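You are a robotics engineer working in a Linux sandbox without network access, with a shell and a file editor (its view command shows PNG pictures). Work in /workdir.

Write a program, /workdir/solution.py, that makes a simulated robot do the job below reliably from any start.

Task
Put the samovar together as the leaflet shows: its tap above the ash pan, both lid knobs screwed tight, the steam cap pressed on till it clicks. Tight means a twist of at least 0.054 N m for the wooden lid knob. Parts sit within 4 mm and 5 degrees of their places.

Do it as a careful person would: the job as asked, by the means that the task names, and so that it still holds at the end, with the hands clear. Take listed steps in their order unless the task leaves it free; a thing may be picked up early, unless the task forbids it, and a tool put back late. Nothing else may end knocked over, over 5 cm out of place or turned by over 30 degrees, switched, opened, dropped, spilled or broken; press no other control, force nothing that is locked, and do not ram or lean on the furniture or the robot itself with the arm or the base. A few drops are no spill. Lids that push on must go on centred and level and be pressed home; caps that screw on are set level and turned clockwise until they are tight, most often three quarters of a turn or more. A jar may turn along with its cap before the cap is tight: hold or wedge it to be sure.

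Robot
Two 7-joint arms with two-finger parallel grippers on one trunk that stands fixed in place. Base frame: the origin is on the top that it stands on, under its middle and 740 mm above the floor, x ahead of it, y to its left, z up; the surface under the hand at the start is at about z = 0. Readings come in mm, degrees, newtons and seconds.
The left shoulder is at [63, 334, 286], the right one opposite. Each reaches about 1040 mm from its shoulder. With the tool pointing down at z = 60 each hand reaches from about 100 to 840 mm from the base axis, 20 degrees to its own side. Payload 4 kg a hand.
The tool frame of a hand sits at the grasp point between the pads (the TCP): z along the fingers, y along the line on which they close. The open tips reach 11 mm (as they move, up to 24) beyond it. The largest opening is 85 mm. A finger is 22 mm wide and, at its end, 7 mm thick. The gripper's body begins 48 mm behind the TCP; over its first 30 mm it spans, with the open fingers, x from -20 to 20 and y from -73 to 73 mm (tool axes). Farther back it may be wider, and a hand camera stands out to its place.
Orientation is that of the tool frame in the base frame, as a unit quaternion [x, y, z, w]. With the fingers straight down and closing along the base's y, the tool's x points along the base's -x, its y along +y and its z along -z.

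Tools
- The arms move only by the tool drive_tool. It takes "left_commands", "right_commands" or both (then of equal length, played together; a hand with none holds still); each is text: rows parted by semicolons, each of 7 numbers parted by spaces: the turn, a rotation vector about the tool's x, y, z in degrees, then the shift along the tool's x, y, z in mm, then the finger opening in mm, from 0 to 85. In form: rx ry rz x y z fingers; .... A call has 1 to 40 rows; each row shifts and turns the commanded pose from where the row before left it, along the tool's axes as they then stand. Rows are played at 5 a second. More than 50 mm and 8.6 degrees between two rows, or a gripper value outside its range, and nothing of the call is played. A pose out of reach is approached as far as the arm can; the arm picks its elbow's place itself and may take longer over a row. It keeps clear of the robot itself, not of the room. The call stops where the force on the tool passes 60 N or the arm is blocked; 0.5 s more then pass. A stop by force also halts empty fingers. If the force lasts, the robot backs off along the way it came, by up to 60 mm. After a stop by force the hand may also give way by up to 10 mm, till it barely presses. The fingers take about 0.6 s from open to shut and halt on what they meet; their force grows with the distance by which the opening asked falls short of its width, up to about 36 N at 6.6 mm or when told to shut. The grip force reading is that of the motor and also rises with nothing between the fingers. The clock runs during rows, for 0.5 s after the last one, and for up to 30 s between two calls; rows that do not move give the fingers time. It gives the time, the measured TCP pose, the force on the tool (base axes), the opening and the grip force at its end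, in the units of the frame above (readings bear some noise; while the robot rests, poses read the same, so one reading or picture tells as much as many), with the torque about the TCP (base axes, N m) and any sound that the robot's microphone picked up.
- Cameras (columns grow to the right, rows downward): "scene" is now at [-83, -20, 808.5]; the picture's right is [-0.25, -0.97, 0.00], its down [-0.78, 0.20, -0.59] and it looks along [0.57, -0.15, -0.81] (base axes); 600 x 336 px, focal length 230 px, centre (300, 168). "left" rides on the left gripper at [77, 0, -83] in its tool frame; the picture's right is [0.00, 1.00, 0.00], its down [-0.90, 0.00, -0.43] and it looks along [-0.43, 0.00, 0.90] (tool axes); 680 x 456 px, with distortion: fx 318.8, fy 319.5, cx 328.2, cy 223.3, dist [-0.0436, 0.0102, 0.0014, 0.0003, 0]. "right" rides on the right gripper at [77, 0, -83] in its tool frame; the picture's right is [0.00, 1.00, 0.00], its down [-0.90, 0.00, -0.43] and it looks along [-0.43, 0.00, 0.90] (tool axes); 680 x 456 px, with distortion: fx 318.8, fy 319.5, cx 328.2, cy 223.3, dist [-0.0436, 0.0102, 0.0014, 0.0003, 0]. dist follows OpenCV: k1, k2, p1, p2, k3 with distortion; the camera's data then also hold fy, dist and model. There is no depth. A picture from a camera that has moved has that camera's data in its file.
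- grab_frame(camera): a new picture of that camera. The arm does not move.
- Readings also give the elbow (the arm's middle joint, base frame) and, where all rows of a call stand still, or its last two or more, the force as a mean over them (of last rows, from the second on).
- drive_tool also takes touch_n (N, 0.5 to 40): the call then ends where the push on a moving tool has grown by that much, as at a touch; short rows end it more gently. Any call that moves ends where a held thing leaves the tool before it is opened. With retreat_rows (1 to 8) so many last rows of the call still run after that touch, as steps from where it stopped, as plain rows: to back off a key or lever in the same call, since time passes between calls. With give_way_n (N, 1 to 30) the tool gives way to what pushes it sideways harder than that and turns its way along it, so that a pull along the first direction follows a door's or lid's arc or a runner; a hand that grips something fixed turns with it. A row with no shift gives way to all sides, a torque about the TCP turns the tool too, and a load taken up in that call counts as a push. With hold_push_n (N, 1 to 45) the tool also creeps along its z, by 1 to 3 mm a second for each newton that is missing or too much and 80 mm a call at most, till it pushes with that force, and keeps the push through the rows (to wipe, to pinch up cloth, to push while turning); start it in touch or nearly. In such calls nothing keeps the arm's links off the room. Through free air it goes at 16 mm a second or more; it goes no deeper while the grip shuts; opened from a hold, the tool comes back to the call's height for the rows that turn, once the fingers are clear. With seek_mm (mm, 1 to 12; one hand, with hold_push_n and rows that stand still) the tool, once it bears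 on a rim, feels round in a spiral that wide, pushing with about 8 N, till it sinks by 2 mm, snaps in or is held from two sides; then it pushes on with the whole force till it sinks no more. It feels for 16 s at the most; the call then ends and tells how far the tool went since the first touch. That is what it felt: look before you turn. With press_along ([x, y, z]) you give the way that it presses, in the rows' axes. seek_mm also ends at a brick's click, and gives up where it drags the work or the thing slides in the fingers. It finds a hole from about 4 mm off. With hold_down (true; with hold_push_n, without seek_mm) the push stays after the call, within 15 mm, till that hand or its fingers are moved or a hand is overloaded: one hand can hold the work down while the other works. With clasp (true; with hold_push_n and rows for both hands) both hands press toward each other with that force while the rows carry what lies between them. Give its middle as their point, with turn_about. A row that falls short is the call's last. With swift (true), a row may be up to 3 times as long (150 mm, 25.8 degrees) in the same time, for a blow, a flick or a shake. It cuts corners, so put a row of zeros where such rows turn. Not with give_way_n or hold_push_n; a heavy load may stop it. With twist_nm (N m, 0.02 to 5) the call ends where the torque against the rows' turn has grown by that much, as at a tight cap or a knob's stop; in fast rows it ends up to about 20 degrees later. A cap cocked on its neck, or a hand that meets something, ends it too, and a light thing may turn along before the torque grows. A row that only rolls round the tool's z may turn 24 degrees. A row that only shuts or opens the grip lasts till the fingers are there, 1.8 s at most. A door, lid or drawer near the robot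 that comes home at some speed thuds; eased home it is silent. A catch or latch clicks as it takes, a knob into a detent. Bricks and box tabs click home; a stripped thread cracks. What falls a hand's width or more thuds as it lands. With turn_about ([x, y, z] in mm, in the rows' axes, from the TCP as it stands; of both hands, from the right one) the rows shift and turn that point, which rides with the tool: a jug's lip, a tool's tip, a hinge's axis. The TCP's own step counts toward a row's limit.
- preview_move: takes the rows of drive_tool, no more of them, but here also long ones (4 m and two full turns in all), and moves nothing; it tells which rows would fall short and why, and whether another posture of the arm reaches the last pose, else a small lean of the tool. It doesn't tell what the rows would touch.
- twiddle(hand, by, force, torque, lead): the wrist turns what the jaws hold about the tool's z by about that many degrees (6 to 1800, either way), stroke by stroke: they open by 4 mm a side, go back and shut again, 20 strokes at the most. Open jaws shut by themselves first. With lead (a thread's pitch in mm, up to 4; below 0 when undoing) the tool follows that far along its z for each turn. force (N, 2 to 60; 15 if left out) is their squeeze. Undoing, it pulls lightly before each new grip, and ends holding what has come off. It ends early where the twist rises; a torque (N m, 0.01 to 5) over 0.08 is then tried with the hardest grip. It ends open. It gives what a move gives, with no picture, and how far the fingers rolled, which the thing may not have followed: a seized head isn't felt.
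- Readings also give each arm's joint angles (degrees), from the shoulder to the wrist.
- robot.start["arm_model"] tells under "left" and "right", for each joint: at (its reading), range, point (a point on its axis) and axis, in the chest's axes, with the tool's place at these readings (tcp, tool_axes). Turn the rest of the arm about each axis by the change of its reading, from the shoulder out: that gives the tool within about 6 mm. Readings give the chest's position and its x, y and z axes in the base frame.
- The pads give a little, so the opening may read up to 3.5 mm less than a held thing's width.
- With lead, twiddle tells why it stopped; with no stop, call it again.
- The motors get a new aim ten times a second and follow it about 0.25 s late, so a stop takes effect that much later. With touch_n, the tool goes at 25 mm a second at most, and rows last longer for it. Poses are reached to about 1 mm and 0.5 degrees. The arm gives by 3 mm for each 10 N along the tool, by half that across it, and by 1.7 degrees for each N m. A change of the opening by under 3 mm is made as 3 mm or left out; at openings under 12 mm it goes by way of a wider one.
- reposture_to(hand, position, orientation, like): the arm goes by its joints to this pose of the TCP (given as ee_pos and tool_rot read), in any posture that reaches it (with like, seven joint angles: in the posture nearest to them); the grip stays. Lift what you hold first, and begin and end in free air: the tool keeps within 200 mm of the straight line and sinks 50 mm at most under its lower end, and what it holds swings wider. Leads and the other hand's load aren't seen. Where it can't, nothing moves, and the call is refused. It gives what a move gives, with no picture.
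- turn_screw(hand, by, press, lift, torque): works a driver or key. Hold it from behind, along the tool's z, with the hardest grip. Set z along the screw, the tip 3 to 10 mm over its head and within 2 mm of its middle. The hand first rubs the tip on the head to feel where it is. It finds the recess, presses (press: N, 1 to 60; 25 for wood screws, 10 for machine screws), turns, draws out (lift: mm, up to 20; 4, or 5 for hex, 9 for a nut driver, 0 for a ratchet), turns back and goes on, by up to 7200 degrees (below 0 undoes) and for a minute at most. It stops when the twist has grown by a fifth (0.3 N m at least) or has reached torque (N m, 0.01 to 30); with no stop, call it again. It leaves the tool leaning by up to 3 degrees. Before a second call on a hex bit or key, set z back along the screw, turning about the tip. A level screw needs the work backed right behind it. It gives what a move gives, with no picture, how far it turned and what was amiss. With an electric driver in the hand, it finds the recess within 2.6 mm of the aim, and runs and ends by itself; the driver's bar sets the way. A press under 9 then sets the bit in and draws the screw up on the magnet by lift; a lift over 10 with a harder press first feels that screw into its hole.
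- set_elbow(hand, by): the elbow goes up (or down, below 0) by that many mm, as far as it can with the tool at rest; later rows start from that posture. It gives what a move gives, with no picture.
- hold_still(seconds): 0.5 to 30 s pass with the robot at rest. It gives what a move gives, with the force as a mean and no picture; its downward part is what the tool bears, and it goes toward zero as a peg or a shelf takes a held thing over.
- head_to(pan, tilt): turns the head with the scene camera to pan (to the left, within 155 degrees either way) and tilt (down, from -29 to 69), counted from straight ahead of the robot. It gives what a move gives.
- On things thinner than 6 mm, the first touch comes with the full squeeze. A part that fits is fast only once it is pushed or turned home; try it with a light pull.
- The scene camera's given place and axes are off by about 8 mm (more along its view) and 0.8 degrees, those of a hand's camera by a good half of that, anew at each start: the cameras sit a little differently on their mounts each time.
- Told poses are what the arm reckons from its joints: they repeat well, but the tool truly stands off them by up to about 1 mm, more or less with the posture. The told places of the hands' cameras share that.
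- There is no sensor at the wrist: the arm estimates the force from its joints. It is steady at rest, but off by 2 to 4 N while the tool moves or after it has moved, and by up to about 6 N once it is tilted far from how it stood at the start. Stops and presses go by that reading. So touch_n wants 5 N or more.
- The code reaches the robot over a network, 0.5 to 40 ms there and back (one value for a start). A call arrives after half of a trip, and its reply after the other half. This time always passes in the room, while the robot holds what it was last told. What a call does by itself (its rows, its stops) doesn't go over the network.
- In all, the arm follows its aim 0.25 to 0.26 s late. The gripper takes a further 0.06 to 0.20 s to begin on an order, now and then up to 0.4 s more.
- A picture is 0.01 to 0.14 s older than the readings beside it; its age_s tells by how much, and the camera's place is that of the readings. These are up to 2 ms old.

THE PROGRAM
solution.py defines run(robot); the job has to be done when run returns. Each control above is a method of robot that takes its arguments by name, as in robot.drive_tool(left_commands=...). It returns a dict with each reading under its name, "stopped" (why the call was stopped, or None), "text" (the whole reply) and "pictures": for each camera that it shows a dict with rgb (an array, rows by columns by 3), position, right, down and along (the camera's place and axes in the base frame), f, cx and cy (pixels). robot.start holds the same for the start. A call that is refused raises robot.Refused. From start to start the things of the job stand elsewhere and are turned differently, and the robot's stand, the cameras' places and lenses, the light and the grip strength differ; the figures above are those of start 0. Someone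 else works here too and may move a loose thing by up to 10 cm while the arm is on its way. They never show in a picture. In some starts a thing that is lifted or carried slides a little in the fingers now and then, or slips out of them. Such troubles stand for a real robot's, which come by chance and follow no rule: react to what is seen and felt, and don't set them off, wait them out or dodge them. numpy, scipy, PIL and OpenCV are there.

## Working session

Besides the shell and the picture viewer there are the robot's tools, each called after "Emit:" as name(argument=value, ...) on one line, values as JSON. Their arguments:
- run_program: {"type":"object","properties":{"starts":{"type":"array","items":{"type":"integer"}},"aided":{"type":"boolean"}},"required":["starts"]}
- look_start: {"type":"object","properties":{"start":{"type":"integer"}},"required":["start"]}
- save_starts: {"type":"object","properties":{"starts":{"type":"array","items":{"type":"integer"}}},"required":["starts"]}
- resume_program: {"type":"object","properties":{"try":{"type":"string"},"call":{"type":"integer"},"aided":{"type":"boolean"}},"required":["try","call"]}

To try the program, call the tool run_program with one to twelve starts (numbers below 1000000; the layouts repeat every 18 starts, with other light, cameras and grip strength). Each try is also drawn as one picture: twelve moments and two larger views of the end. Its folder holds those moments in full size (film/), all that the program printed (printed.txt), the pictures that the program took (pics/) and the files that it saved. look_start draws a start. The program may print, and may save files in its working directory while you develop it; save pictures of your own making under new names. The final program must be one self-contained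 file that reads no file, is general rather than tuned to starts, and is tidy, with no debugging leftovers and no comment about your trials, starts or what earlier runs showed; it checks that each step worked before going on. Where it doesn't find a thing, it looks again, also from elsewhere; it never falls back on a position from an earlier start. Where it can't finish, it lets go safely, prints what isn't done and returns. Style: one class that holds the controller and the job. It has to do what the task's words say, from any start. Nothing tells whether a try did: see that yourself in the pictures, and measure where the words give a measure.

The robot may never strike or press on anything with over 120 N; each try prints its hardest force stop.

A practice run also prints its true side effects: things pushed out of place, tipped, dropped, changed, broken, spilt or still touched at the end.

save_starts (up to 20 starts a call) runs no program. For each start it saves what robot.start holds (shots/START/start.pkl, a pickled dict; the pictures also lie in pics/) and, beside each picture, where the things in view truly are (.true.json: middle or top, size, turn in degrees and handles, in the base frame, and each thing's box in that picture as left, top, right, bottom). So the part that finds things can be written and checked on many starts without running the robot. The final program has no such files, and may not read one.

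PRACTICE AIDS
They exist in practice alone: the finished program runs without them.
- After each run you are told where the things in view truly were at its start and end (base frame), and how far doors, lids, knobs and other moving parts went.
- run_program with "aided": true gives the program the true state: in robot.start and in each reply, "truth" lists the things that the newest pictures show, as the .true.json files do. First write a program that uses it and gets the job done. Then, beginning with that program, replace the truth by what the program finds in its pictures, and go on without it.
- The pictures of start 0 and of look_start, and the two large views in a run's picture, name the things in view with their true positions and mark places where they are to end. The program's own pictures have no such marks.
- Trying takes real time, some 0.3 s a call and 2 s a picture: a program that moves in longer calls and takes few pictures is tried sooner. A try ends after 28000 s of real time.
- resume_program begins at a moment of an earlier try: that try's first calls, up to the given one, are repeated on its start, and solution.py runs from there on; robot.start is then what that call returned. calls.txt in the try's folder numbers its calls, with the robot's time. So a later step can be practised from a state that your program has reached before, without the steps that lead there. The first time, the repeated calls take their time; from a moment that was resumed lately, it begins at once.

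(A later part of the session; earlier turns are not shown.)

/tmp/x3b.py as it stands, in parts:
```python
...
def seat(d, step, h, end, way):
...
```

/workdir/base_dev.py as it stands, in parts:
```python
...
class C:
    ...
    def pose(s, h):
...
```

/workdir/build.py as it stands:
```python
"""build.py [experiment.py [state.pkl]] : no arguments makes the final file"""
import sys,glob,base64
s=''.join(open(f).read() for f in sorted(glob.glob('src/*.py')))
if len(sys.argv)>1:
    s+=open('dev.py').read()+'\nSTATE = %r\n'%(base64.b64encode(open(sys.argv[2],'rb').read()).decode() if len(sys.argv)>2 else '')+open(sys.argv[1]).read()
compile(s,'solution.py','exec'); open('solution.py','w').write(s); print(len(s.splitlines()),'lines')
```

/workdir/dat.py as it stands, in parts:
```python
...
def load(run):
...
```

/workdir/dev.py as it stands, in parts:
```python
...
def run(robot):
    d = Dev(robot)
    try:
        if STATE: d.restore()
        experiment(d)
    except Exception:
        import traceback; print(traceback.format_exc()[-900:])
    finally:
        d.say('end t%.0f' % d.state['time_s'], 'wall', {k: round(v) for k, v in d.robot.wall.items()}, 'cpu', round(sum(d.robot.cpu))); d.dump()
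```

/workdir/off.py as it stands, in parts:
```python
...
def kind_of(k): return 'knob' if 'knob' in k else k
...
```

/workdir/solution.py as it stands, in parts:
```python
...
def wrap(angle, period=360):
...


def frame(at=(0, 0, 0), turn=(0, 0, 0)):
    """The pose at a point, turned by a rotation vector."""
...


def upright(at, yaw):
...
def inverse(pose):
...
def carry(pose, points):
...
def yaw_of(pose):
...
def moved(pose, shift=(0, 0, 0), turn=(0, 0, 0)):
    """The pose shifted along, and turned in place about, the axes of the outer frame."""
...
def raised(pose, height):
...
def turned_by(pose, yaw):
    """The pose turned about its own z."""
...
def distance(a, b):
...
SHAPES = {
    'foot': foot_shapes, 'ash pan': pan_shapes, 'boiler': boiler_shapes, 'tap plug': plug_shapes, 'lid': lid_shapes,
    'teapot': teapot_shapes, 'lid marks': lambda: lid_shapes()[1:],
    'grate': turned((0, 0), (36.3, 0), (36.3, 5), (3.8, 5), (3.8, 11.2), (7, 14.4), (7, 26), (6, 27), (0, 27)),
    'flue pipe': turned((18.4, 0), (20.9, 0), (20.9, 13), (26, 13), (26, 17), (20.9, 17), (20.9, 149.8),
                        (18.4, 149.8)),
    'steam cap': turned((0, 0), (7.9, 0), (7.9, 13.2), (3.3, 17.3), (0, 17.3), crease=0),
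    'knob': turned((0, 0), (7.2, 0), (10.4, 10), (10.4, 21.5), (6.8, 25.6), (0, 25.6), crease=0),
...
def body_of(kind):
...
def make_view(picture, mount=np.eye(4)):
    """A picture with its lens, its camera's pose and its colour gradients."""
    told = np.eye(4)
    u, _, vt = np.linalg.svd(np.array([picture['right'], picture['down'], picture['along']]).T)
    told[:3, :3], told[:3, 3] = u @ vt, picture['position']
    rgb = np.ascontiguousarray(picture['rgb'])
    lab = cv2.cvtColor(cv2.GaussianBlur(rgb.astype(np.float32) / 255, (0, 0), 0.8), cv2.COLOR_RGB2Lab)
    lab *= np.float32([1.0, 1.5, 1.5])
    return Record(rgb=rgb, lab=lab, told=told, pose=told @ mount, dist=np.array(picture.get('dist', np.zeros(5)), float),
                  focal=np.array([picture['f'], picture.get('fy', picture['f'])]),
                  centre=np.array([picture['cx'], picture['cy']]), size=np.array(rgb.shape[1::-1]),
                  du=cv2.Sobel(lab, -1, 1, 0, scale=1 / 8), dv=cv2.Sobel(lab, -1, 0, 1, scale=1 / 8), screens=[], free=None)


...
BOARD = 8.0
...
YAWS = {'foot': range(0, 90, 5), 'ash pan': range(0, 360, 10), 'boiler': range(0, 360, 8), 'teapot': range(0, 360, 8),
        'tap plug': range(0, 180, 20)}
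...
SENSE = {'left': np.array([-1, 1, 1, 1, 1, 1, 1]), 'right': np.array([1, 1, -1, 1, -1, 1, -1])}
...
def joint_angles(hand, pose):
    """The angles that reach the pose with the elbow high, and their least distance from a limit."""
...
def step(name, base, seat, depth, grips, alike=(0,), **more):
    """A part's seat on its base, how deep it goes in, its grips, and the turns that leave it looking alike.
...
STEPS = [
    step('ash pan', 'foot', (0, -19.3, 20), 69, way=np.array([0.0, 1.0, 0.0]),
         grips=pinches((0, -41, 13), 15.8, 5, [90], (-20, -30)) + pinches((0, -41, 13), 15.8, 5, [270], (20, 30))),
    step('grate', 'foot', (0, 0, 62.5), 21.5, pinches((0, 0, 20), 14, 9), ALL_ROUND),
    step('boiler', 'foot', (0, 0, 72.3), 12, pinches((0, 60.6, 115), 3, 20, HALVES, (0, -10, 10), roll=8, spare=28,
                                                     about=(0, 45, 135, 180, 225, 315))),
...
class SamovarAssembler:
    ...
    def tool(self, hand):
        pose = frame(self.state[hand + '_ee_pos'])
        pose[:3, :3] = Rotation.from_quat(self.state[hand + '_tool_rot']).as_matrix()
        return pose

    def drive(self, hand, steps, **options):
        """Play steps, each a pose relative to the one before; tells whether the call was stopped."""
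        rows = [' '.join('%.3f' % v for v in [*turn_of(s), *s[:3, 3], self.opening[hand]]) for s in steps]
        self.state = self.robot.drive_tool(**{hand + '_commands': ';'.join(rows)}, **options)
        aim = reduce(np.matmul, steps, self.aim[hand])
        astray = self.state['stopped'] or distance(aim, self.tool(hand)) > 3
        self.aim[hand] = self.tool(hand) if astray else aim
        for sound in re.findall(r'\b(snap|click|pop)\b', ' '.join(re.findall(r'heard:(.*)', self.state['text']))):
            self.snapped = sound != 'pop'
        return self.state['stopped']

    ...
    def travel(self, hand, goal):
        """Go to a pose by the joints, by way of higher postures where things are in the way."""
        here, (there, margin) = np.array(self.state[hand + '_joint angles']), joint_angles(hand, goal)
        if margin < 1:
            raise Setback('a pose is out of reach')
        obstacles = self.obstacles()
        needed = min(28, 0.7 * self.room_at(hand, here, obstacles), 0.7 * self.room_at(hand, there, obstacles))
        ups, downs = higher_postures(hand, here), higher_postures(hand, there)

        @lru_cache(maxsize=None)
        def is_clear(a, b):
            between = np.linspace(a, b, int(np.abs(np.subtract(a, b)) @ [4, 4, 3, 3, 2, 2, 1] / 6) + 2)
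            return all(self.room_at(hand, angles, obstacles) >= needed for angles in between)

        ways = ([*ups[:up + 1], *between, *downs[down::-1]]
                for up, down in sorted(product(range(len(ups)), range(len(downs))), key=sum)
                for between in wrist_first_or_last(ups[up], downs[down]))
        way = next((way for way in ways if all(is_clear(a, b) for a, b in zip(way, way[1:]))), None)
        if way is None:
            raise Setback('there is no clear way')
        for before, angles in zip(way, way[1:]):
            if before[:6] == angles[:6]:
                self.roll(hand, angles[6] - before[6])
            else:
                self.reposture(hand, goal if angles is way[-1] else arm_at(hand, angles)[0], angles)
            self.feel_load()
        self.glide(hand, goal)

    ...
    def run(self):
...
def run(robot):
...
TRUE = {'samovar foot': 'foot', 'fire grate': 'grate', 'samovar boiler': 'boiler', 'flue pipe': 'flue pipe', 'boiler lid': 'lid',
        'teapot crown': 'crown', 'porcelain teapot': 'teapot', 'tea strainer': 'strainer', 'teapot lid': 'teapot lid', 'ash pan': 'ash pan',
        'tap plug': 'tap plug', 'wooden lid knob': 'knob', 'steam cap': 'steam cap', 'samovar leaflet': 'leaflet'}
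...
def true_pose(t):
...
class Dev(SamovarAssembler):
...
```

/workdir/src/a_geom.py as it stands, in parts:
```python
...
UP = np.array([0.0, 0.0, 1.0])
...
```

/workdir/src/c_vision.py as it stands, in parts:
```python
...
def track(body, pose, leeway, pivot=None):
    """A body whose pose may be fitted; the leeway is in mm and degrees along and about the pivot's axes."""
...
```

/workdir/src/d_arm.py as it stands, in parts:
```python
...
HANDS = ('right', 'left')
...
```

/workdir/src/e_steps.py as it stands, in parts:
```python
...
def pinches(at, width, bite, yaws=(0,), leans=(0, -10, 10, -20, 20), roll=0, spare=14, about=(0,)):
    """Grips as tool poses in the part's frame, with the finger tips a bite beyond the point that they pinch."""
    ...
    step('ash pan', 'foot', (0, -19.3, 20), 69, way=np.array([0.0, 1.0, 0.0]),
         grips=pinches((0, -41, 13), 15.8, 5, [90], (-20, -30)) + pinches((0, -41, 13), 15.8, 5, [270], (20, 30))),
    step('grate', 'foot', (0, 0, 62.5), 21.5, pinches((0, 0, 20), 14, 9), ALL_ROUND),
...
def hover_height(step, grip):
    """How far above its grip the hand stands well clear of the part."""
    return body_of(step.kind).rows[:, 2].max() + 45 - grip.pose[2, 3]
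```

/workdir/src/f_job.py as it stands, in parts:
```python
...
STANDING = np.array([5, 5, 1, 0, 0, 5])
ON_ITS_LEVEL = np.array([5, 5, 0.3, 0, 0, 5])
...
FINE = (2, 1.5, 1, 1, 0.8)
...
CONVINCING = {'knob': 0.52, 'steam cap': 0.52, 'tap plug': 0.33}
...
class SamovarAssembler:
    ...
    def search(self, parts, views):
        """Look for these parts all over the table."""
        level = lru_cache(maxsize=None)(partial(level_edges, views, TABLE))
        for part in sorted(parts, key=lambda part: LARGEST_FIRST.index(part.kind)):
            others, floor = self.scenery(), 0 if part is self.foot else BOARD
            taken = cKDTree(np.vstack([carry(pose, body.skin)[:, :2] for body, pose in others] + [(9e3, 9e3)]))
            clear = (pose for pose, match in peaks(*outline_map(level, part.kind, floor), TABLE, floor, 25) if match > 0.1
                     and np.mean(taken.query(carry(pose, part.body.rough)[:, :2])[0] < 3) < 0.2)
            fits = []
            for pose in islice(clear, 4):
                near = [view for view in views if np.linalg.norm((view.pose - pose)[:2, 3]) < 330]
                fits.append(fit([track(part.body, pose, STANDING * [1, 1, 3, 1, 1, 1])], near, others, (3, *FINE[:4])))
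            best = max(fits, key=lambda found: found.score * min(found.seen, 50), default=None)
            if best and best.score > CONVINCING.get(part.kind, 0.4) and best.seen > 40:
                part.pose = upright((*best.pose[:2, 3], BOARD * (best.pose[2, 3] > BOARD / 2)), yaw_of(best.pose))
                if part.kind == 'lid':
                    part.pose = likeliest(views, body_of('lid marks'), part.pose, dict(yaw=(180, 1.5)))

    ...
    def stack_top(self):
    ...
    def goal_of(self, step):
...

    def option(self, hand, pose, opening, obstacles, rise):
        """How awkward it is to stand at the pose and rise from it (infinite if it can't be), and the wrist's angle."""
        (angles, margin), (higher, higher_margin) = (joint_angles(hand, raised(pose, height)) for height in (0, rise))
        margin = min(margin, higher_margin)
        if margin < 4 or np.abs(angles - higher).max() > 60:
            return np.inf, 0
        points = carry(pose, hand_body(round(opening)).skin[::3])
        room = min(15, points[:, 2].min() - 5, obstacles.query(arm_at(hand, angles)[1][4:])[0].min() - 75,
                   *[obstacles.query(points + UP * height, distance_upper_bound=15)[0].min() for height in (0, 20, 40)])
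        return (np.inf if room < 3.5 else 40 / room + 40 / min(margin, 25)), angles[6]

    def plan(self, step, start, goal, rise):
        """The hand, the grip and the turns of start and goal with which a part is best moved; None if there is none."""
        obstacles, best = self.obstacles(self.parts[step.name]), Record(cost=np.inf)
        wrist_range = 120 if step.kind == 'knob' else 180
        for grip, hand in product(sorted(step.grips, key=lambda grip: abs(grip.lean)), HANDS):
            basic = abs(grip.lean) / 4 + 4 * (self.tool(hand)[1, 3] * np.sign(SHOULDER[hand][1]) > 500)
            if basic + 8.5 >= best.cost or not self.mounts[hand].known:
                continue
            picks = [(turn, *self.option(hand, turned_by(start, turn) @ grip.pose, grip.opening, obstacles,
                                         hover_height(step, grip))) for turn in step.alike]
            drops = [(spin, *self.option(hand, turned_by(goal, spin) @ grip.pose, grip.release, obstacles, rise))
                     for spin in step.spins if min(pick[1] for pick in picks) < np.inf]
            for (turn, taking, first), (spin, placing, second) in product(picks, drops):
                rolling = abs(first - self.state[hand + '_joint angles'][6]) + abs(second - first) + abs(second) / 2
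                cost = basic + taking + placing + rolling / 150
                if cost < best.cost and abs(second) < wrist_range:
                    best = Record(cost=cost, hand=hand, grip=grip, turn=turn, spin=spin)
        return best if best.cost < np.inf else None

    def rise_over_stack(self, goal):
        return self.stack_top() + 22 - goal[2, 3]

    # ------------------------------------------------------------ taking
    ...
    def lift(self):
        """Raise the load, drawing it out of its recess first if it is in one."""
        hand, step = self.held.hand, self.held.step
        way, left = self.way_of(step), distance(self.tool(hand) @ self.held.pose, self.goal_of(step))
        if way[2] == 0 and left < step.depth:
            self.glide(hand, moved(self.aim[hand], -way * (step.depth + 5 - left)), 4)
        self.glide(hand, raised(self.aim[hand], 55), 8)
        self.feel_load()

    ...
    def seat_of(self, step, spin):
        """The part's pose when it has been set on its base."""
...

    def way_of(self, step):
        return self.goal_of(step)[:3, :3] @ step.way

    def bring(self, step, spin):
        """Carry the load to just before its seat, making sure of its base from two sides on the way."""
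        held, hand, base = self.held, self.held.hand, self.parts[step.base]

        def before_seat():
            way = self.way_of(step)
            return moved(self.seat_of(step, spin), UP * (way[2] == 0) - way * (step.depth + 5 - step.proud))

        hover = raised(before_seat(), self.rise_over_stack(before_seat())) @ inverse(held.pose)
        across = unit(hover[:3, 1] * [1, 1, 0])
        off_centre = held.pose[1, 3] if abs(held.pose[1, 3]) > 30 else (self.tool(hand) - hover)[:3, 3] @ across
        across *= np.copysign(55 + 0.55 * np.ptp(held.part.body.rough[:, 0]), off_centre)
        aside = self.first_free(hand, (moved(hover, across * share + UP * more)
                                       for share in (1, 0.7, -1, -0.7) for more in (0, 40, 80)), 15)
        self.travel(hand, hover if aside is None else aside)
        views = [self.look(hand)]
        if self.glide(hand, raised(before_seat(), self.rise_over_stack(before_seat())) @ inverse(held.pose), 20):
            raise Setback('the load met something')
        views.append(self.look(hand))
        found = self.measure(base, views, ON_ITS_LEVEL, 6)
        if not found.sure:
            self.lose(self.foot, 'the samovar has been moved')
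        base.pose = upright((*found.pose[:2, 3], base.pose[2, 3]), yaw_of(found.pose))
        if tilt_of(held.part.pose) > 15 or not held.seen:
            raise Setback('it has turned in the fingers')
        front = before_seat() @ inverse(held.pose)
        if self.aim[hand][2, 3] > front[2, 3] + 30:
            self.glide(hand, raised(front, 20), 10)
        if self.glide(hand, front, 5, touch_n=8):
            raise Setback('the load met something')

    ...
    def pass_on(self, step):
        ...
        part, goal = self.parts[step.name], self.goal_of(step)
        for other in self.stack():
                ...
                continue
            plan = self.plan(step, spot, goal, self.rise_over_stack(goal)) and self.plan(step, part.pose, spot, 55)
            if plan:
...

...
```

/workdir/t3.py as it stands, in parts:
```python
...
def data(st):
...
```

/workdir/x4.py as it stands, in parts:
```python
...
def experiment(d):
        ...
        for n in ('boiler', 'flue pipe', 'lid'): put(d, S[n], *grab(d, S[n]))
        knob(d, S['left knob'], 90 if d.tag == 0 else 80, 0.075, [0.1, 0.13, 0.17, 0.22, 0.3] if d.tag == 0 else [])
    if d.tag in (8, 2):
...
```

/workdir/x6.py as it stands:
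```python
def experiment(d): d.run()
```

```bash
cd /workdir && cat > fake.py <<'E'
"""a kinematic stand-in with oracle vision, to catch plain bugs: python fake.py START [loud] [trouble...]"""
import sys,pickle,json,glob,os,numpy as np,time
exec(open('solution.py').read())
st=sys.argv[1]; S=pickle.load(open(f'shots/{st}/start.pkl','rb')); truth=[]
for f in glob.glob(f'shots/{st}/pics/*.true.json'):
    for t in json.load(open(f))['things']:
        if not any(t['name']==u['name'] and t['centre']==u['centre'] for u in truth): truth.append(t)
TROUBLE=sys.argv[3:]
W=[Record(kind=TRUE[t['name']],pose=true_pose(t),t=t) for t in truth if t['name'] in TRUE]
LEAF=[w for w in W if w.kind=='leaflet']; W=[w for w in W if w.kind!='leaflet']
assert len(W)==14,[w.kind for w in W]
def nearest(body,pose):
    k=[k for k in SHAPES if body_of(k) is body][0]; k='lid' if k=='lid marks' else k
    return min([w for w in W if w.kind==k],key=lambda w:distance(w.pose,pose))
def like(w,pose):
    p=w.pose; per={'foot':90,'tap plug':180,'lid':360,'ash pan':360,'boiler':360,'teapot':360}.get(w.kind,1e-3)
    d=yaw_of(inverse(p)@pose); return turned_by(p,d-wrap(d,per))
def fit(tracks,views,others=(),scales=(),mount=None):
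    for t in tracks:
        w=nearest(t.body,t.pose); ok=distance(w.pose,t.pose)<14 and len(views)
        t.score=.7 if ok else .1; t.seen=100
        if ok: t.pose=like(w,t.pose)
    return tracks[0]
likeliest=lambda views,body,pose,*a,**k:pose
def recess_contrast(view,foot): return .5*(abs(yaw_of(inverse(nearest(body_of('foot'),foot).pose)@foot))<10)
def leaflet_face(views):
    if not LEAF: return np.zeros((0,3))
    t=LEAF[0].t; P=upright([*t['centre'][:2],0],t['yaw'])
    return carry(P,[(x,-96+z*.5,z) for x in range(-210,211,10) for z in range(0,270,10)])
def free_pixels(v): return None
def make_view(p,m=None): return Record(pose=frame(p['position']),told=frame(p['position']),screens=[])
def search(s,parts,views):
    for p in parts:
        c=[w for w in W if w.kind==p.kind and not any(q.pose is not None and not q.lost and q.kind==p.kind and distance(q.pose,w.pose)<9 for q in s.parts.values())
           and sum(np.linalg.norm((v.pose-w.pose)[:2,3])<250 for v in views)>1]
        if c: p.pose=turned_by(c[0].pose,90*(p.kind=='foot'))
def calibrate(s,h,views): s.mounts[h].known=any(v.hand==h for v in views)
SamovarAssembler.search=search; SamovarAssembler.calibrate=calibrate
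class Fake:
    class Refused(Exception): pass
    def __init__(s): s.start=dict(S,truth=[],stopped=None,text=''); s.s=dict(s.start); s.held=None; s.turned=0; s.cost={}; s.nheld=0
    def put(s,h,T,q,dt,what):
        s.s=dict(s.s,stopped=None,text=''); s.s[h+'_ee_pos']=T[:3,3].tolist(); s.s[h+'_tool_rot']=Rotation.from_matrix(T[:3,:3]).as_quat().tolist(); s.s['time_s']+=dt
        s.cost[what]=s.cost.get(what,0)+dt
        if q is None:
            q,m=joint_angles(h,T); assert m>0,('reach',T)
        s.s[h+'_joint angles']=list(q)
        if s.held and s.held[0]==h:
            s.held[1].pose=T@s.held[2]; s.nheld+=1
            if 'drop:'+s.held[1].kind.replace(' ','_') in TROUBLE and s.nheld==2:
                TROUBLE.remove('drop:'+s.held[1].kind.replace(' ','_')); w=s.held[1]; w.pose=upright((*(w.pose[:2,3]+5),8),yaw_of(w.pose)+10); s.held=None; s.s[h+'_width']=0
        return s.s
    def T(s,h): return frame(s.s[h+'_ee_pos'],Rotation.from_quat(s.s[h+'_tool_rot']).as_rotvec(degrees=True))
    def drive_tool(s,**k):
        h='left' if 'left_commands' in k else 'right'; T=T0=s.T(h); rows=[[float(x) for x in r.split()] for r in k[h+'_commands'].split(';')]
        assert len(rows)<=40; stop=None; dt=.5; text=''
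        for v in rows:
            assert np.linalg.norm(v[3:6])<=50 and np.linalg.norm(v[:3])<=8.6 and 0<=v[6]<=85,v
            T2=T@frame(v[3:6],v[:3]); dt+=max(.2,np.linalg.norm(v[3:6])/25*('touch_n' in k))
            if s.held and s.held[0]==h and 'touch_n' in k:
                w=s.held[1]; P=T2@s.held[2]; step=[x for x in STEPS if x.kind==w.kind][0]
                z=8 if np.linalg.norm((P-W0.pose)[:2,3])>110 else SEAT[step.name]+step.proud
                if P[2,3]<z and step.way[2]: T=raised(T2,z-P[2,3]); stop='touch'; break
            if not s.held and k.get('touch_n',0)>=16: text='heard: snap'; w=[w for w in W if w.kind=='steam cap'][0]; w.pose[2,3]=SEAT['steam cap']; stop='touch'; break
            T=T2
        q=s.s[h+'_joint angles']; roll=np.abs(T[:3,2:]-T0[:3,2:]).max()<.01
        s.put(h,T,[*q[:6],q[6]+SENSE[h][6]*sum(r[2] for r in rows)] if roll else None,dt,'roll' if roll and len(rows)>1 else 'drive'); o=rows[-1][6]
        assert abs(s.s[h+'_joint angles'][6])<=175
        if o==0 and not s.held and s.s[h+'_width']>0:
            c=[(np.linalg.norm(carry(w.pose,g.pose[:3,3])-T[:3,3]),i,g.width) for i,w in enumerate(W) for x in STEPS if x.kind==w.kind for g in x.grips]
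            if min(c)[0]<8: w=W[min(c)[1]]; s.held=(h,w,inverse(T)@w.pose,min(c)[2]); s.nheld=0
        if o>0 and s.held and s.held[0]==h: s.held=None
        s.s[h+'_width']=s.held[3] if s.held and s.held[0]==h else o; s.s['stopped']=stop; s.s['text']=text; return s.s
    def reposture_to(s,hand,position,orientation,like):
        for t in list(TROUBLE):
            if t.startswith('move:') and s.s['time_s']>float(t.split(':')[2]):
                TROUBLE.remove(t); w=[w for w in W if w.kind==t.split(':')[1].replace('_',' ')][0]; w.pose=moved(w.pose,(-50,40,0),(0,0,20))
        return s.put(hand,frame(position,Rotation.from_quat(orientation).as_rotvec(degrees=True)),like,1+np.abs(np.subtract(like,s.s[hand+'_joint angles'])).max()/20,'reposture')
    def twiddle(s,hand,by,**k):
        T=turned_by(s.T(hand),by); s.put(hand,T,None,7,'twiddle'); s.turned+=1
        w=min([w for w in W if w.kind=='knob'],key=lambda w:distance(w.pose,T)); w.pose[2,3]=max(w.pose[2,3]-.27,SEAT['left knob'])
        if w.pose[2,3]==SEAT['left knob']: s.s['stopped']='tight'
        return s.s
    def grab_frame(s,camera): return dict(pictures={camera:{}},text='',truth=[])
W0=[w for w in W if w.kind=='foot'][0]; SEAT={'foot':0}
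for x in STEPS: SEAT[x.name]=SEAT[x.base]+x.seat[2]
os.makedirs('/tmp/fake',exist_ok=True); os.chdir('/tmp/fake'); t=time.time()
Dev.say=lambda s,*a: print(s.robot.n,*a) if sys.argv[2:3]==['loud'] or a[0] in ('SETBACK','end','PLAN','search') and sys.argv[2:3]!=['quiet'] else 0
F=Fake(); run(F); print(st,'sim %.0f'%F.s['time_s'],{k:round(v) for k,v in F.cost.items()},'cpu %.0f'%(time.time()-t))
E
python fake.py 0
```

```text
44 search 16 t69 missing [] []
48 PLAN ash pan t75 right lean -20 turn 0 spin 0 cost 18.3
70 PLAN grate t105 right lean 0 turn 60 spin 150 cost 9.3
91 PLAN boiler t128 right lean 0 turn 0 spin 0 cost 9.3
114 PLAN tap plug t159 right lean 0 turn 0 spin 0 cost 9.4
138 PLAN flue pipe t189 right lean 0 turn 30 spin 120 cost 8.8
160 PLAN lid t216 right lean 0 turn 0 spin 0 cost 10.6
183 PLAN steam cap t246 left lean 0 turn 30 spin 90 cost 21.1
212 PLAN left knob t280 right lean 0 turn 180 spin 180 cost 15.2
274 PLAN right knob t483 right lean 0 turn 150 spin 180 cost 10.9
334 PLAN crown t679 right lean 0 turn 150 spin 150 cost 8.7
357 PLAN teapot t704 right lean 0 turn 0 spin 0 cost 10.0
380 PLAN strainer t733 right lean -10 turn 330 spin 0 cost 15.1
401 PLAN teapot lid t761 right lean 0 turn 30 spin 30 cost 9.8
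The samovar is assembled.
0 sim 794 {'drive': 361, 'roll': 58, 'reposture': 137, 'twiddle': 238} cpu 12
```

```bash
cd /workdir && (for s in 5 23 2 6; do python fake.py $s quiet 2>&1 | tail -4; done) > /tmp/f1.txt & (cd /workdir; for s in 8 11; do python fake.py $s quiet 2>&1 | tail -4; done; python fake.py 3 x drop:grate drop:teapot move:lid:100 move:foot:76 2>&1 | tail -32) > /tmp/f2.txt; wait; cat /tmp/f1.txt /tmp/f2.txt
```

```text
The samovar is assembled.
5 sim 804 {'drive': 361, 'roll': 73, 'reposture': 133, 'twiddle': 238} cpu 21
The samovar is assembled.
23 sim 805 {'drive': 361, 'roll': 73, 'reposture': 133, 'twiddle': 238} cpu 19
The samovar is assembled.
2 sim 769 {'drive': 359, 'roll': 57, 'reposture': 114, 'twiddle': 238} cpu 12
       [ -0. ,   0. ,  -1. ,  91. ],
       [  0. ,   0. ,   0. ,   1. ]]))

6 sim 250 {'drive': 138, 'roll': 47, 'reposture': 65} cpu 7
The samovar is assembled.
8 sim 770 {'drive': 359, 'roll': 56, 'reposture': 117, 'twiddle': 238} cpu 19
The samovar is assembled.
11 sim 772 {'drive': 359, 'roll': 58, 'reposture': 117, 'twiddle': 238} cpu 18
45 search 16 t70 missing [] []
49 PLAN ash pan t76 right lean -20 turn 0 spin 0 cost 18.4
17, in persist
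  File "<string>", line 1526, in assemble
  File "<string>", line 1388, in assemble
  File "<string>", line 1243, in bring
  File "<string>", line 856, in glide
  File "<string>", line 842, in drive
  File "<string>", line 1479, in call
  File "/workdir/fake.py", line 67, in drive_tool
    s.put(h,T,[*q[:6],q[6]+SENSE[h][6]*sum(r[2] for r in rows)] if roll else None,dt,'roll' if roll and len(rows)>1 else 'drive'); o=rows[-1][6]
    ~~~~~^^^^^^^^^^^^^^^^^^^^^^^^^^^^^^^^^^^^^^^^^^^^^^^^^^^^^^^^^^^^^^^^^^^^^^^^^^^^^^^^^^^^^^^^^^^^^^^^^^^^^^^^^^^^^^^^^^^^^^^^
  File "/workdir/fake.py", line 46, in put
    q,m=joint_angles(h,T); assert m>0,('reach',T)
                                  ^^^
AssertionError: ('reach', array([[   0.9,    0.1,   -0.3,  651.4],
       [   0.1,   -1. ,   -0. , -147.2],
       [  -0.3,   -0. ,   -0.9,  125.3],
       [   0. ,    0. ,    0. ,    1. ]]))

3 sim 88 {'drive': 16, 'roll': 48, 'reposture': 24} cpu 3
```

```bash
cd /workdir && cat > t10.py <<'E'
from t3 import *
class R:
    def __init__(s,st): s.start=pickle.load(open(f'shots/{st}/start.pkl','rb'))
for st in map(int,sys.argv[1:]):
    V,T=data(st); d=SamovarAssembler(R(st)); t=time.time()
    for v in V: v.pose=v.told; v.free=free_pixels(v)
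    Vs=V[:12]+V[16:]
    for h in HANDS: d.calibrate(h,Vs)
    t1=time.time(); d.search(list(d.parts.values()),[v for v in Vs if d.mounts[v.hand].known]); t2=time.time()
    for h in HANDS: d.calibrate(h,Vs)
    t3=time.time(); L=leaflet_face(Vs)
    out={}
    for n,p in d.parts.items():
        if p.pose is None: out[n]=None; continue
        k=min([k for k in T if kind_of(k)==p.kind],key=lambda k:distance(T[k],p.pose))
        e=distance(T[k],p.pose); y=wrap(yaw_of(p.pose)-yaw_of(T[k]),{'foot':90,'tap plug':180}.get(n,360))*(n in YAWS or n=='lid')
        if e>2 or abs(y)>3: out[n]=(round(e,1),round(y))
    LL=carry(inverse(T['leaflet']),L) if len(L) else np.zeros((1,3))
    print(st,out,'leaf',len(L),LL.min(0).round(),LL.max(0).round(),LL[LL[:,2].argmax()].round(),'t %.0f %.0f %.0f %.0f'%(t1-t,t2-t1,t3-t2,time.time()-t3),flush=True)
E
python t10.py 0 5 8 > /tmp/a.txt 2>&1 & python t10.py 2 23 35 > /tmp/b.txt 2>&1; wait; cat /tmp/a.txt /tmp/b.txt
```

```text
0 {'tap plug': (np.float64(1.1), 6)} leaf 1316 [-244.  -99.    0.] [216.  56. 270.] [-244.   56.  270.] t 5 15 1 3
5 {'tap plug': (np.float64(1.5), -4), 'flue pipe': (np.float64(8.1), 0)} leaf 1316 [-254. -100.    0.] [207.  54. 270.] [207.  53. 270.] t 4 14 1 3
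8 {} leaf 1344 [-254. -101.    0.] [217.  58. 270.] [217.  55. 270.] t 4 14 1 3
2 {'tap plug': (np.float64(0.9), 4)} leaf 1344 [-252. -101.    0.] [218.  56. 270.] [218.  56. 270.] t 5 15 1 4
23 {'tap plug': (np.float64(1.2), 8)} leaf 1344 [-255. -101.    0.] [216.  60. 270.] [215.  60. 270.] t 4 14 1 3
35 {'tap plug': (np.float64(0.5), 3)} leaf 1316 [-241. -101.    0.] [220.  59. 270.] [-241.   57.  270.] t 4 14 1 3
```

```bash
cd /workdir && sed -i 's/print(traceback.format_exc()\[-900:\])/print(re.sub(r"\\n    .*", "", traceback.format_exc())[-900:])/' dev.py && python build.py x6.py && python fake.py 6 loud 2>&1 | tail -26 | cut -c1-200; python fake.py 3 loud 2>&1 | tail -20 | cut -c1-200
```

```text
1561 lines
176  load lid 0.70/0.70/100 w49.6 [-0. -0.  0.] [ 0. -0. -0.]   
176 bring boiler 0.70/100 [0. 0. 0.] y0.0 t0.0 
180  load lid 0.70/0.70/100 w49.6 [-0. -0. -0.] [ 0. -0. -0.]   stop
180  in lid pecks 1 [-0.  0.  0.] F [0.0, 0.0, 0.0]
184 confirm lid 0.70/100 [-0.  0.  0.] y0.0 t0.0 
184 PLAN steam cap t239 right lean 0 turn 120 spin 90 cost 18.3
187 take steam cap 0.70/100 [0. 0. 0.] y0.0 t0.0 
191  grip w15.8 F 0.0 0.70 [-0. -0. -0.] 
Traceback (most recent call last):
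  File "<string>", line 1554, in run
  File "<string>", line 1561, in experiment
  File "<string>", line 1448, in run
  File "<string>", line 1457, in build
  File "<string>", line 1417, in persist
  File "<string>", line 1526, in assemble
  File "<string>", line 1387, in assemble
  File "<string>", line 1215, in lift
  File "<string>", line 856, in glide
  File "<string>", line 842, in drive
  File "<string>", line 1479, in call
  File "/workdir/fake.py", line 67, in drive_tool
  File "/workdir/fake.py", line 46, in put
AssertionError: ('reach', array([[  0.9,   0.5,  -0. , 650. ],

192 end t248 wall {'drive_tool': 0, 'reposture_to': 0, 'grab_frame': 0} cpu 10
6 sim 250 {'drive': 138, 'roll': 47, 'reposture': 65} cpu 7
56  grip w15.8 F 0.1 0.70 [ 0. -0. -0.] 
60  load ash pan 0.70/0.70/100 w15.8 [-0. -0. -0.] [-0.  0.  0.]   
Traceback (most recent call last):
  File "<string>", line 1554, in run
  File "<string>", line 1561, in experiment
  File "<string>", line 1448, in run
  File "<string>", line 1457, in build
  File "<string>", line 1417, in persist
  File "<string>", line 1526, in assemble
  File "<string>", line 1388, in assemble
  File "<string>", line 1243, in bring
  File "<string>", line 856, in glide
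  File "<string>", line 842, in drive
  File "<string>", line 1479, in call
  File "/workdir/fake.py", line 67, in drive_tool
  File "/workdir/fake.py", line 46, in put
AssertionError: ('reach', array([[   0.9,    0.1,   -0.3,  651.4],

61 end t87 wall {'drive_tool': 0, 'reposture_to': 0, 'grab_frame': 0} cpu 3
3 sim 88 {'drive': 16, 'roll': 48, 'reposture': 24} cpu 2
```

```bash
cd /workdir && python - <<'E'
import re
def sub(f,a,b,n=1):
    s=open(f).read(); assert s.count(a)>=1,a; open(f,'w').write(s.replace(a,b) if n==0 else s.replace(a,b,n))
J='src/f_job.py'
sub('src/e_steps.py',"""    \"\"\"How far above its grip the hand stands well clear of the part.\"\"\"
    return body_of(step.kind).rows[:, 2].max() + 45 - grip.pose[2, 3]""","""    \"\"\"How far above its grip the hand is well clear of the part, or has lifted it clear.\"\"\"
    return max(body_of(step.kind).rows[:, 2].max() + 45 - grip.pose[2, 3], 12 - step.depth * step.way[2])""")
sub('src/e_steps.py',"""grips=pinches((0, -41, 13), 15.8, 5, [90], (-20, -30)) + pinches((0, -41, 13), 15.8, 5, [270], (20, 30))),""",
"""grips=[*pinches((0, -41, 13), 15.8, 5, [90], (-10, -15, -20)),
                *pinches((0, -41, 13), 15.8, 5, [270], (10, 15, 20))]),""")
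sub(J,"""    def option(self, hand, pose, opening, obstacles, rise):
        \"\"\"How awkward it is to stand at the pose and rise from it (infinite if it can't be), and the wrist's angle.\"\"\"
        (angles, margin), (higher, higher_margin) = (joint_angles(hand, raised(pose, height)) for height in (0, rise))
""","""    def option(self, hand, pose, opening, obstacles, lead):
        \"\"\"How awkward it is to reach the pose from a lead away (infinite if it can't be), and the wrist's angle.\"\"\"
        (angles, margin), (higher, higher_margin) = joint_angles(hand, pose), joint_angles(hand, moved(pose, lead))
""")
sub(J,"""    def plan(self, step, start, goal, rise):""","""    def plan(self, step, start, goal, lead):""")
sub(J,"""hover_height(step, grip))) for turn in step.alike]""","""UP * hover_height(step, grip))) for turn in step.alike]""")
sub(J,"grip.release, obstacles, rise))","grip.release, obstacles, lead))")
sub(J,"""    def rise_over_stack(self, goal):
        return self.stack_top() + 22 - goal[2, 3]
""","""    def way_of(self, step):
        return self.goal_of(step)[:3, :3] @ step.way

    def lead_of(self, step):
        \"\"\"From a part's seat to where it hovers clear of the samovar.\"\"\"
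        if step.way[2] == 0:
            return UP * 30 - self.way_of(step) * (step.depth + 5)
        return UP * (self.stack_top() + 22 - self.goal_of(step)[2, 3])
""")
sub(J,"""    def way_of(self, step):
        return self.goal_of(step)[:3, :3] @ step.way

    def bring""","""    def bring""")
sub(J,"raised(self.aim[hand], 55), 8)","raised(self.aim[hand], hover_height(step, self.held.grip)), 8)")
sub(J,"""
        def before_seat():
            way = self.way_of(step)
            return moved(self.seat_of(step, spin), UP * (way[2] == 0) - way * (step.depth + 5 - step.proud))

        hover = raised(before_seat(), self.rise_over_stack(before_seat())) @ inverse(held.pose)
""","""        over_seat = moved(turned_by(self.goal_of(step), spin), self.lead_of(step))
        hover = over_seat @ inverse(held.pose)
""")
sub(J,"raised(before_seat(), self.rise_over_stack(before_seat())) @ inverse(held.pose), 20)","over_seat @ inverse(held.pose), 20)")
sub(J,"""        front = before_seat() @ inverse(held.pose)
""","""        back = UP * (step.way[2] == 0) - self.way_of(step) * (step.depth + 5 - step.proud)
        front = moved(self.seat_of(step, spin), back) @ inverse(held.pose)
""")
sub(J,"self.rise_over_stack(goal)","self.lead_of(step)",0)
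sub(J,"self.plan(step, part.pose, spot, 55)","self.plan(step, part.pose, spot, 55 * UP)")
sub(J,"""                fits.append(fit([track(part.body, pose, STANDING * [1, 1, 3, 1, 1, 1])], near, others, (3, *FINE[:4])))
            best = max(fits, key=lambda found: found.score * min(found.seen, 50), default=None)
            if best and best.score > CONVINCING.get(part.kind, 0.4) and best.seen > 40:
                part.pose = upright((*best.pose[:2, 3], BOARD * (best.pose[2, 3] > BOARD / 2)), yaw_of(best.pose))
""","""                fits += [fit([track(part.body, raised(pose, -down), ON_ITS_LEVEL)], near, others, (3, *FINE[:4]))
                         for down in {0, floor * part.lost}]
            best = max(fits, key=lambda found: found.score * min(found.seen, 50), default=None)
            if best and best.score > CONVINCING.get(part.kind, 0.4) and best.seen > 40:
                part.pose = upright((*best.pose[:2, 3], best.first[2, 3]), yaw_of(best.pose))
""")
E
grep -n rise_over src/*; python build.py x6.py; (for s in 0 1 2 3 4 5 6 7 8; do python fake.py $s x 2>&1 | grep -v PLAN.*lean.0 | grep -v "^[0-9]* end"| cut -c1-150; done) > /tmp/f1.txt & (for s in 9 10 11 12 13 14 15 16 17; do python fake.py $s x 2>&1 | grep -v PLAN.*lean.0 | grep -v "^[0-9]* end" | cut -c1-150; done) > /tmp/f2.txt; wait; cat /tmp/f1.txt /tmp/f2.txt | grep -v "search 16\|is assembled" | sed 's/turn.*cost//; s/{.*}//'
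```

```text
1563 lines
48 PLAN ash pan t75 right lean -10  14.4
379 PLAN strainer t730 right lean 10  15.5
0 sim 787  cpu 18
48 PLAN ash pan t75 right lean -10  14.2
376 PLAN strainer t716 right lean 10  13.8
1 sim 770  cpu 17
48 PLAN ash pan t75 right lean -10  13.8
371 PLAN strainer t708 right lean 10  14.1
2 sim 764  cpu 17
49 PLAN ash pan t76 right lean -10  14.0
378 PLAN strainer t716 right lean 10  13.8
3 sim 771  cpu 17
49 PLAN ash pan t76 right lean -10  13.8
374 PLAN strainer t712 right lean 10  14.3
4 sim 768  cpu 17
53 search 20 t84 missing ['teapot lid'] []
65 search 24 t105 missing [] []
69 PLAN ash pan t111 left lean -10  13.9
5 sim 801  cpu 19
48 PLAN ash pan t72 right lean -10  14.0
375 PLAN strainer t712 right lean 10  14.5
6 sim 769  cpu 18
48 PLAN ash pan t75 right lean -10  14.0
375 PLAN strainer t715 right lean 10  13.8
7 sim 770  cpu 18
48 PLAN ash pan t75 right lean -10  13.9
375 PLAN strainer t711 right lean 10  14.1
8 sim 767  cpu 18
48 PLAN ash pan t74 right lean -10  14.3
373 PLAN strainer t717 right lean 10  13.8
9 sim 772  cpu 18
46 PLAN ash pan t74 right lean -10  13.9
374 PLAN strainer t715 right lean 10  13.8
10 sim 769  cpu 18
48 PLAN ash pan t75 right lean -10  14.0
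376 PLAN strainer t713 right lean 10  13.8
11 sim 767  cpu 18
49 PLAN ash pan t76 right lean -10  14.1
378 PLAN strainer t719 right lean 10  13.8
12 sim 773  cpu 17
49 PLAN ash pan t77 right lean -10  13.9
372 PLAN strainer t710 right lean 10  14.2
13 sim 767  cpu 18
48 PLAN ash pan t77 right lean -10  14.0
376 PLAN strainer t716 right lean 10  13.8
14 sim 770  cpu 18
49 PLAN ash pan t76 right lean -10  13.9
377 PLAN strainer t715 right lean 10  13.8
15 sim 769  cpu 18
48 PLAN ash pan t75 right lean -10  13.8
372 PLAN strainer t708 right lean 10  14.0
16 sim 763  cpu 17
49 PLAN ash pan t75 right lean -10  14.4
378 PLAN strainer t720 right lean 10  13.7
17 sim 774  cpu 17
```

```bash
cd /workdir && (python fake.py 3 x drop:grate drop:teapot move:lid:100 move:foot:76 2>&1 | cut -c1-150| sed 's/turn.*cost//; s/{.*}//' > /tmp/f1.txt) & (cd /workdir; python fake.py 5 x drop:knob drop:boiler move:crown:100 move:teapot:76 2>&1 | cut -c1-150| sed 's/turn.*cost//; s/{.*}//' > /tmp/f2.txt); wait; cat /tmp/f1.txt /tmp/f2.txt
```

```text
45 search 16 t70 missing [] []
49 PLAN ash pan t76 right lean -10  14.0
62 SETBACK ash pan the samovar has been moved
Setback with the ash pan: the samovar has been moved.
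82 search 4 t118 missing [] [('foot', [461.0, -117.0, 0.0])]
86 PLAN ash pan t125 right lean -10  15.9
107 PLAN grate t152 right lean 0  9.3
116 SETBACK grate it slipped out of the fingers
Setback with the grate: it slipped out of the fingers.
126 search 4 t179 missing [] [('grate', [502.0, -192.0, 8.0])]
126 PLAN grate t179 right lean 0  10.4
148 PLAN boiler t204 right lean 0  9.0
171 PLAN tap plug t233 right lean 0  9.3
194 PLAN flue pipe t264 right lean 0  8.6
Stopped: no hand can bring the lid to its place.
Not put on: lid, steam cap, left knob, right knob, crown, teapot, strainer, teapot lid.
3 sim 297  cpu 13
44 search 16 t70 missing ['boiler', 'tap plug', 'flue pipe', 'teapot lid'] []
53 search 20 t84 missing ['teapot lid'] []
65 search 24 t105 missing [] []
69 PLAN ash pan t111 left lean -10  13.9
90 PLAN grate t138 left lean 0  9.2
111 PLAN boiler t161 left lean 0  8.9
120 SETBACK boiler it slipped out of the fingers
Setback with the boiler: it slipped out of the fingers.
130 search 4 t187 missing [] [('boiler', [232.0, 60.0, 8.0])]
130 PLAN boiler t187 left lean 0  9.3
152 PLAN tap plug t213 left lean 0  9.1
174 PLAN flue pipe t241 left lean 0  8.7
196 PLAN lid t268 left lean 0  10.8
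222 PLAN steam cap t303 left lean 0  16.8
249 PLAN left knob t330 left lean 0  11.6
260 SETBACK left knob it slipped out of the fingers
Setback with the left knob: it slipped out of the fingers.
270 search 4 t358 missing [] [('left knob', [407.0, 16.0, 8.0])]
Stopped: no hand can bring the left knob to its place.
Not put on: left knob, right knob, crown, teapot, strainer, teapot lid.
5 sim 367  cpu 18
```

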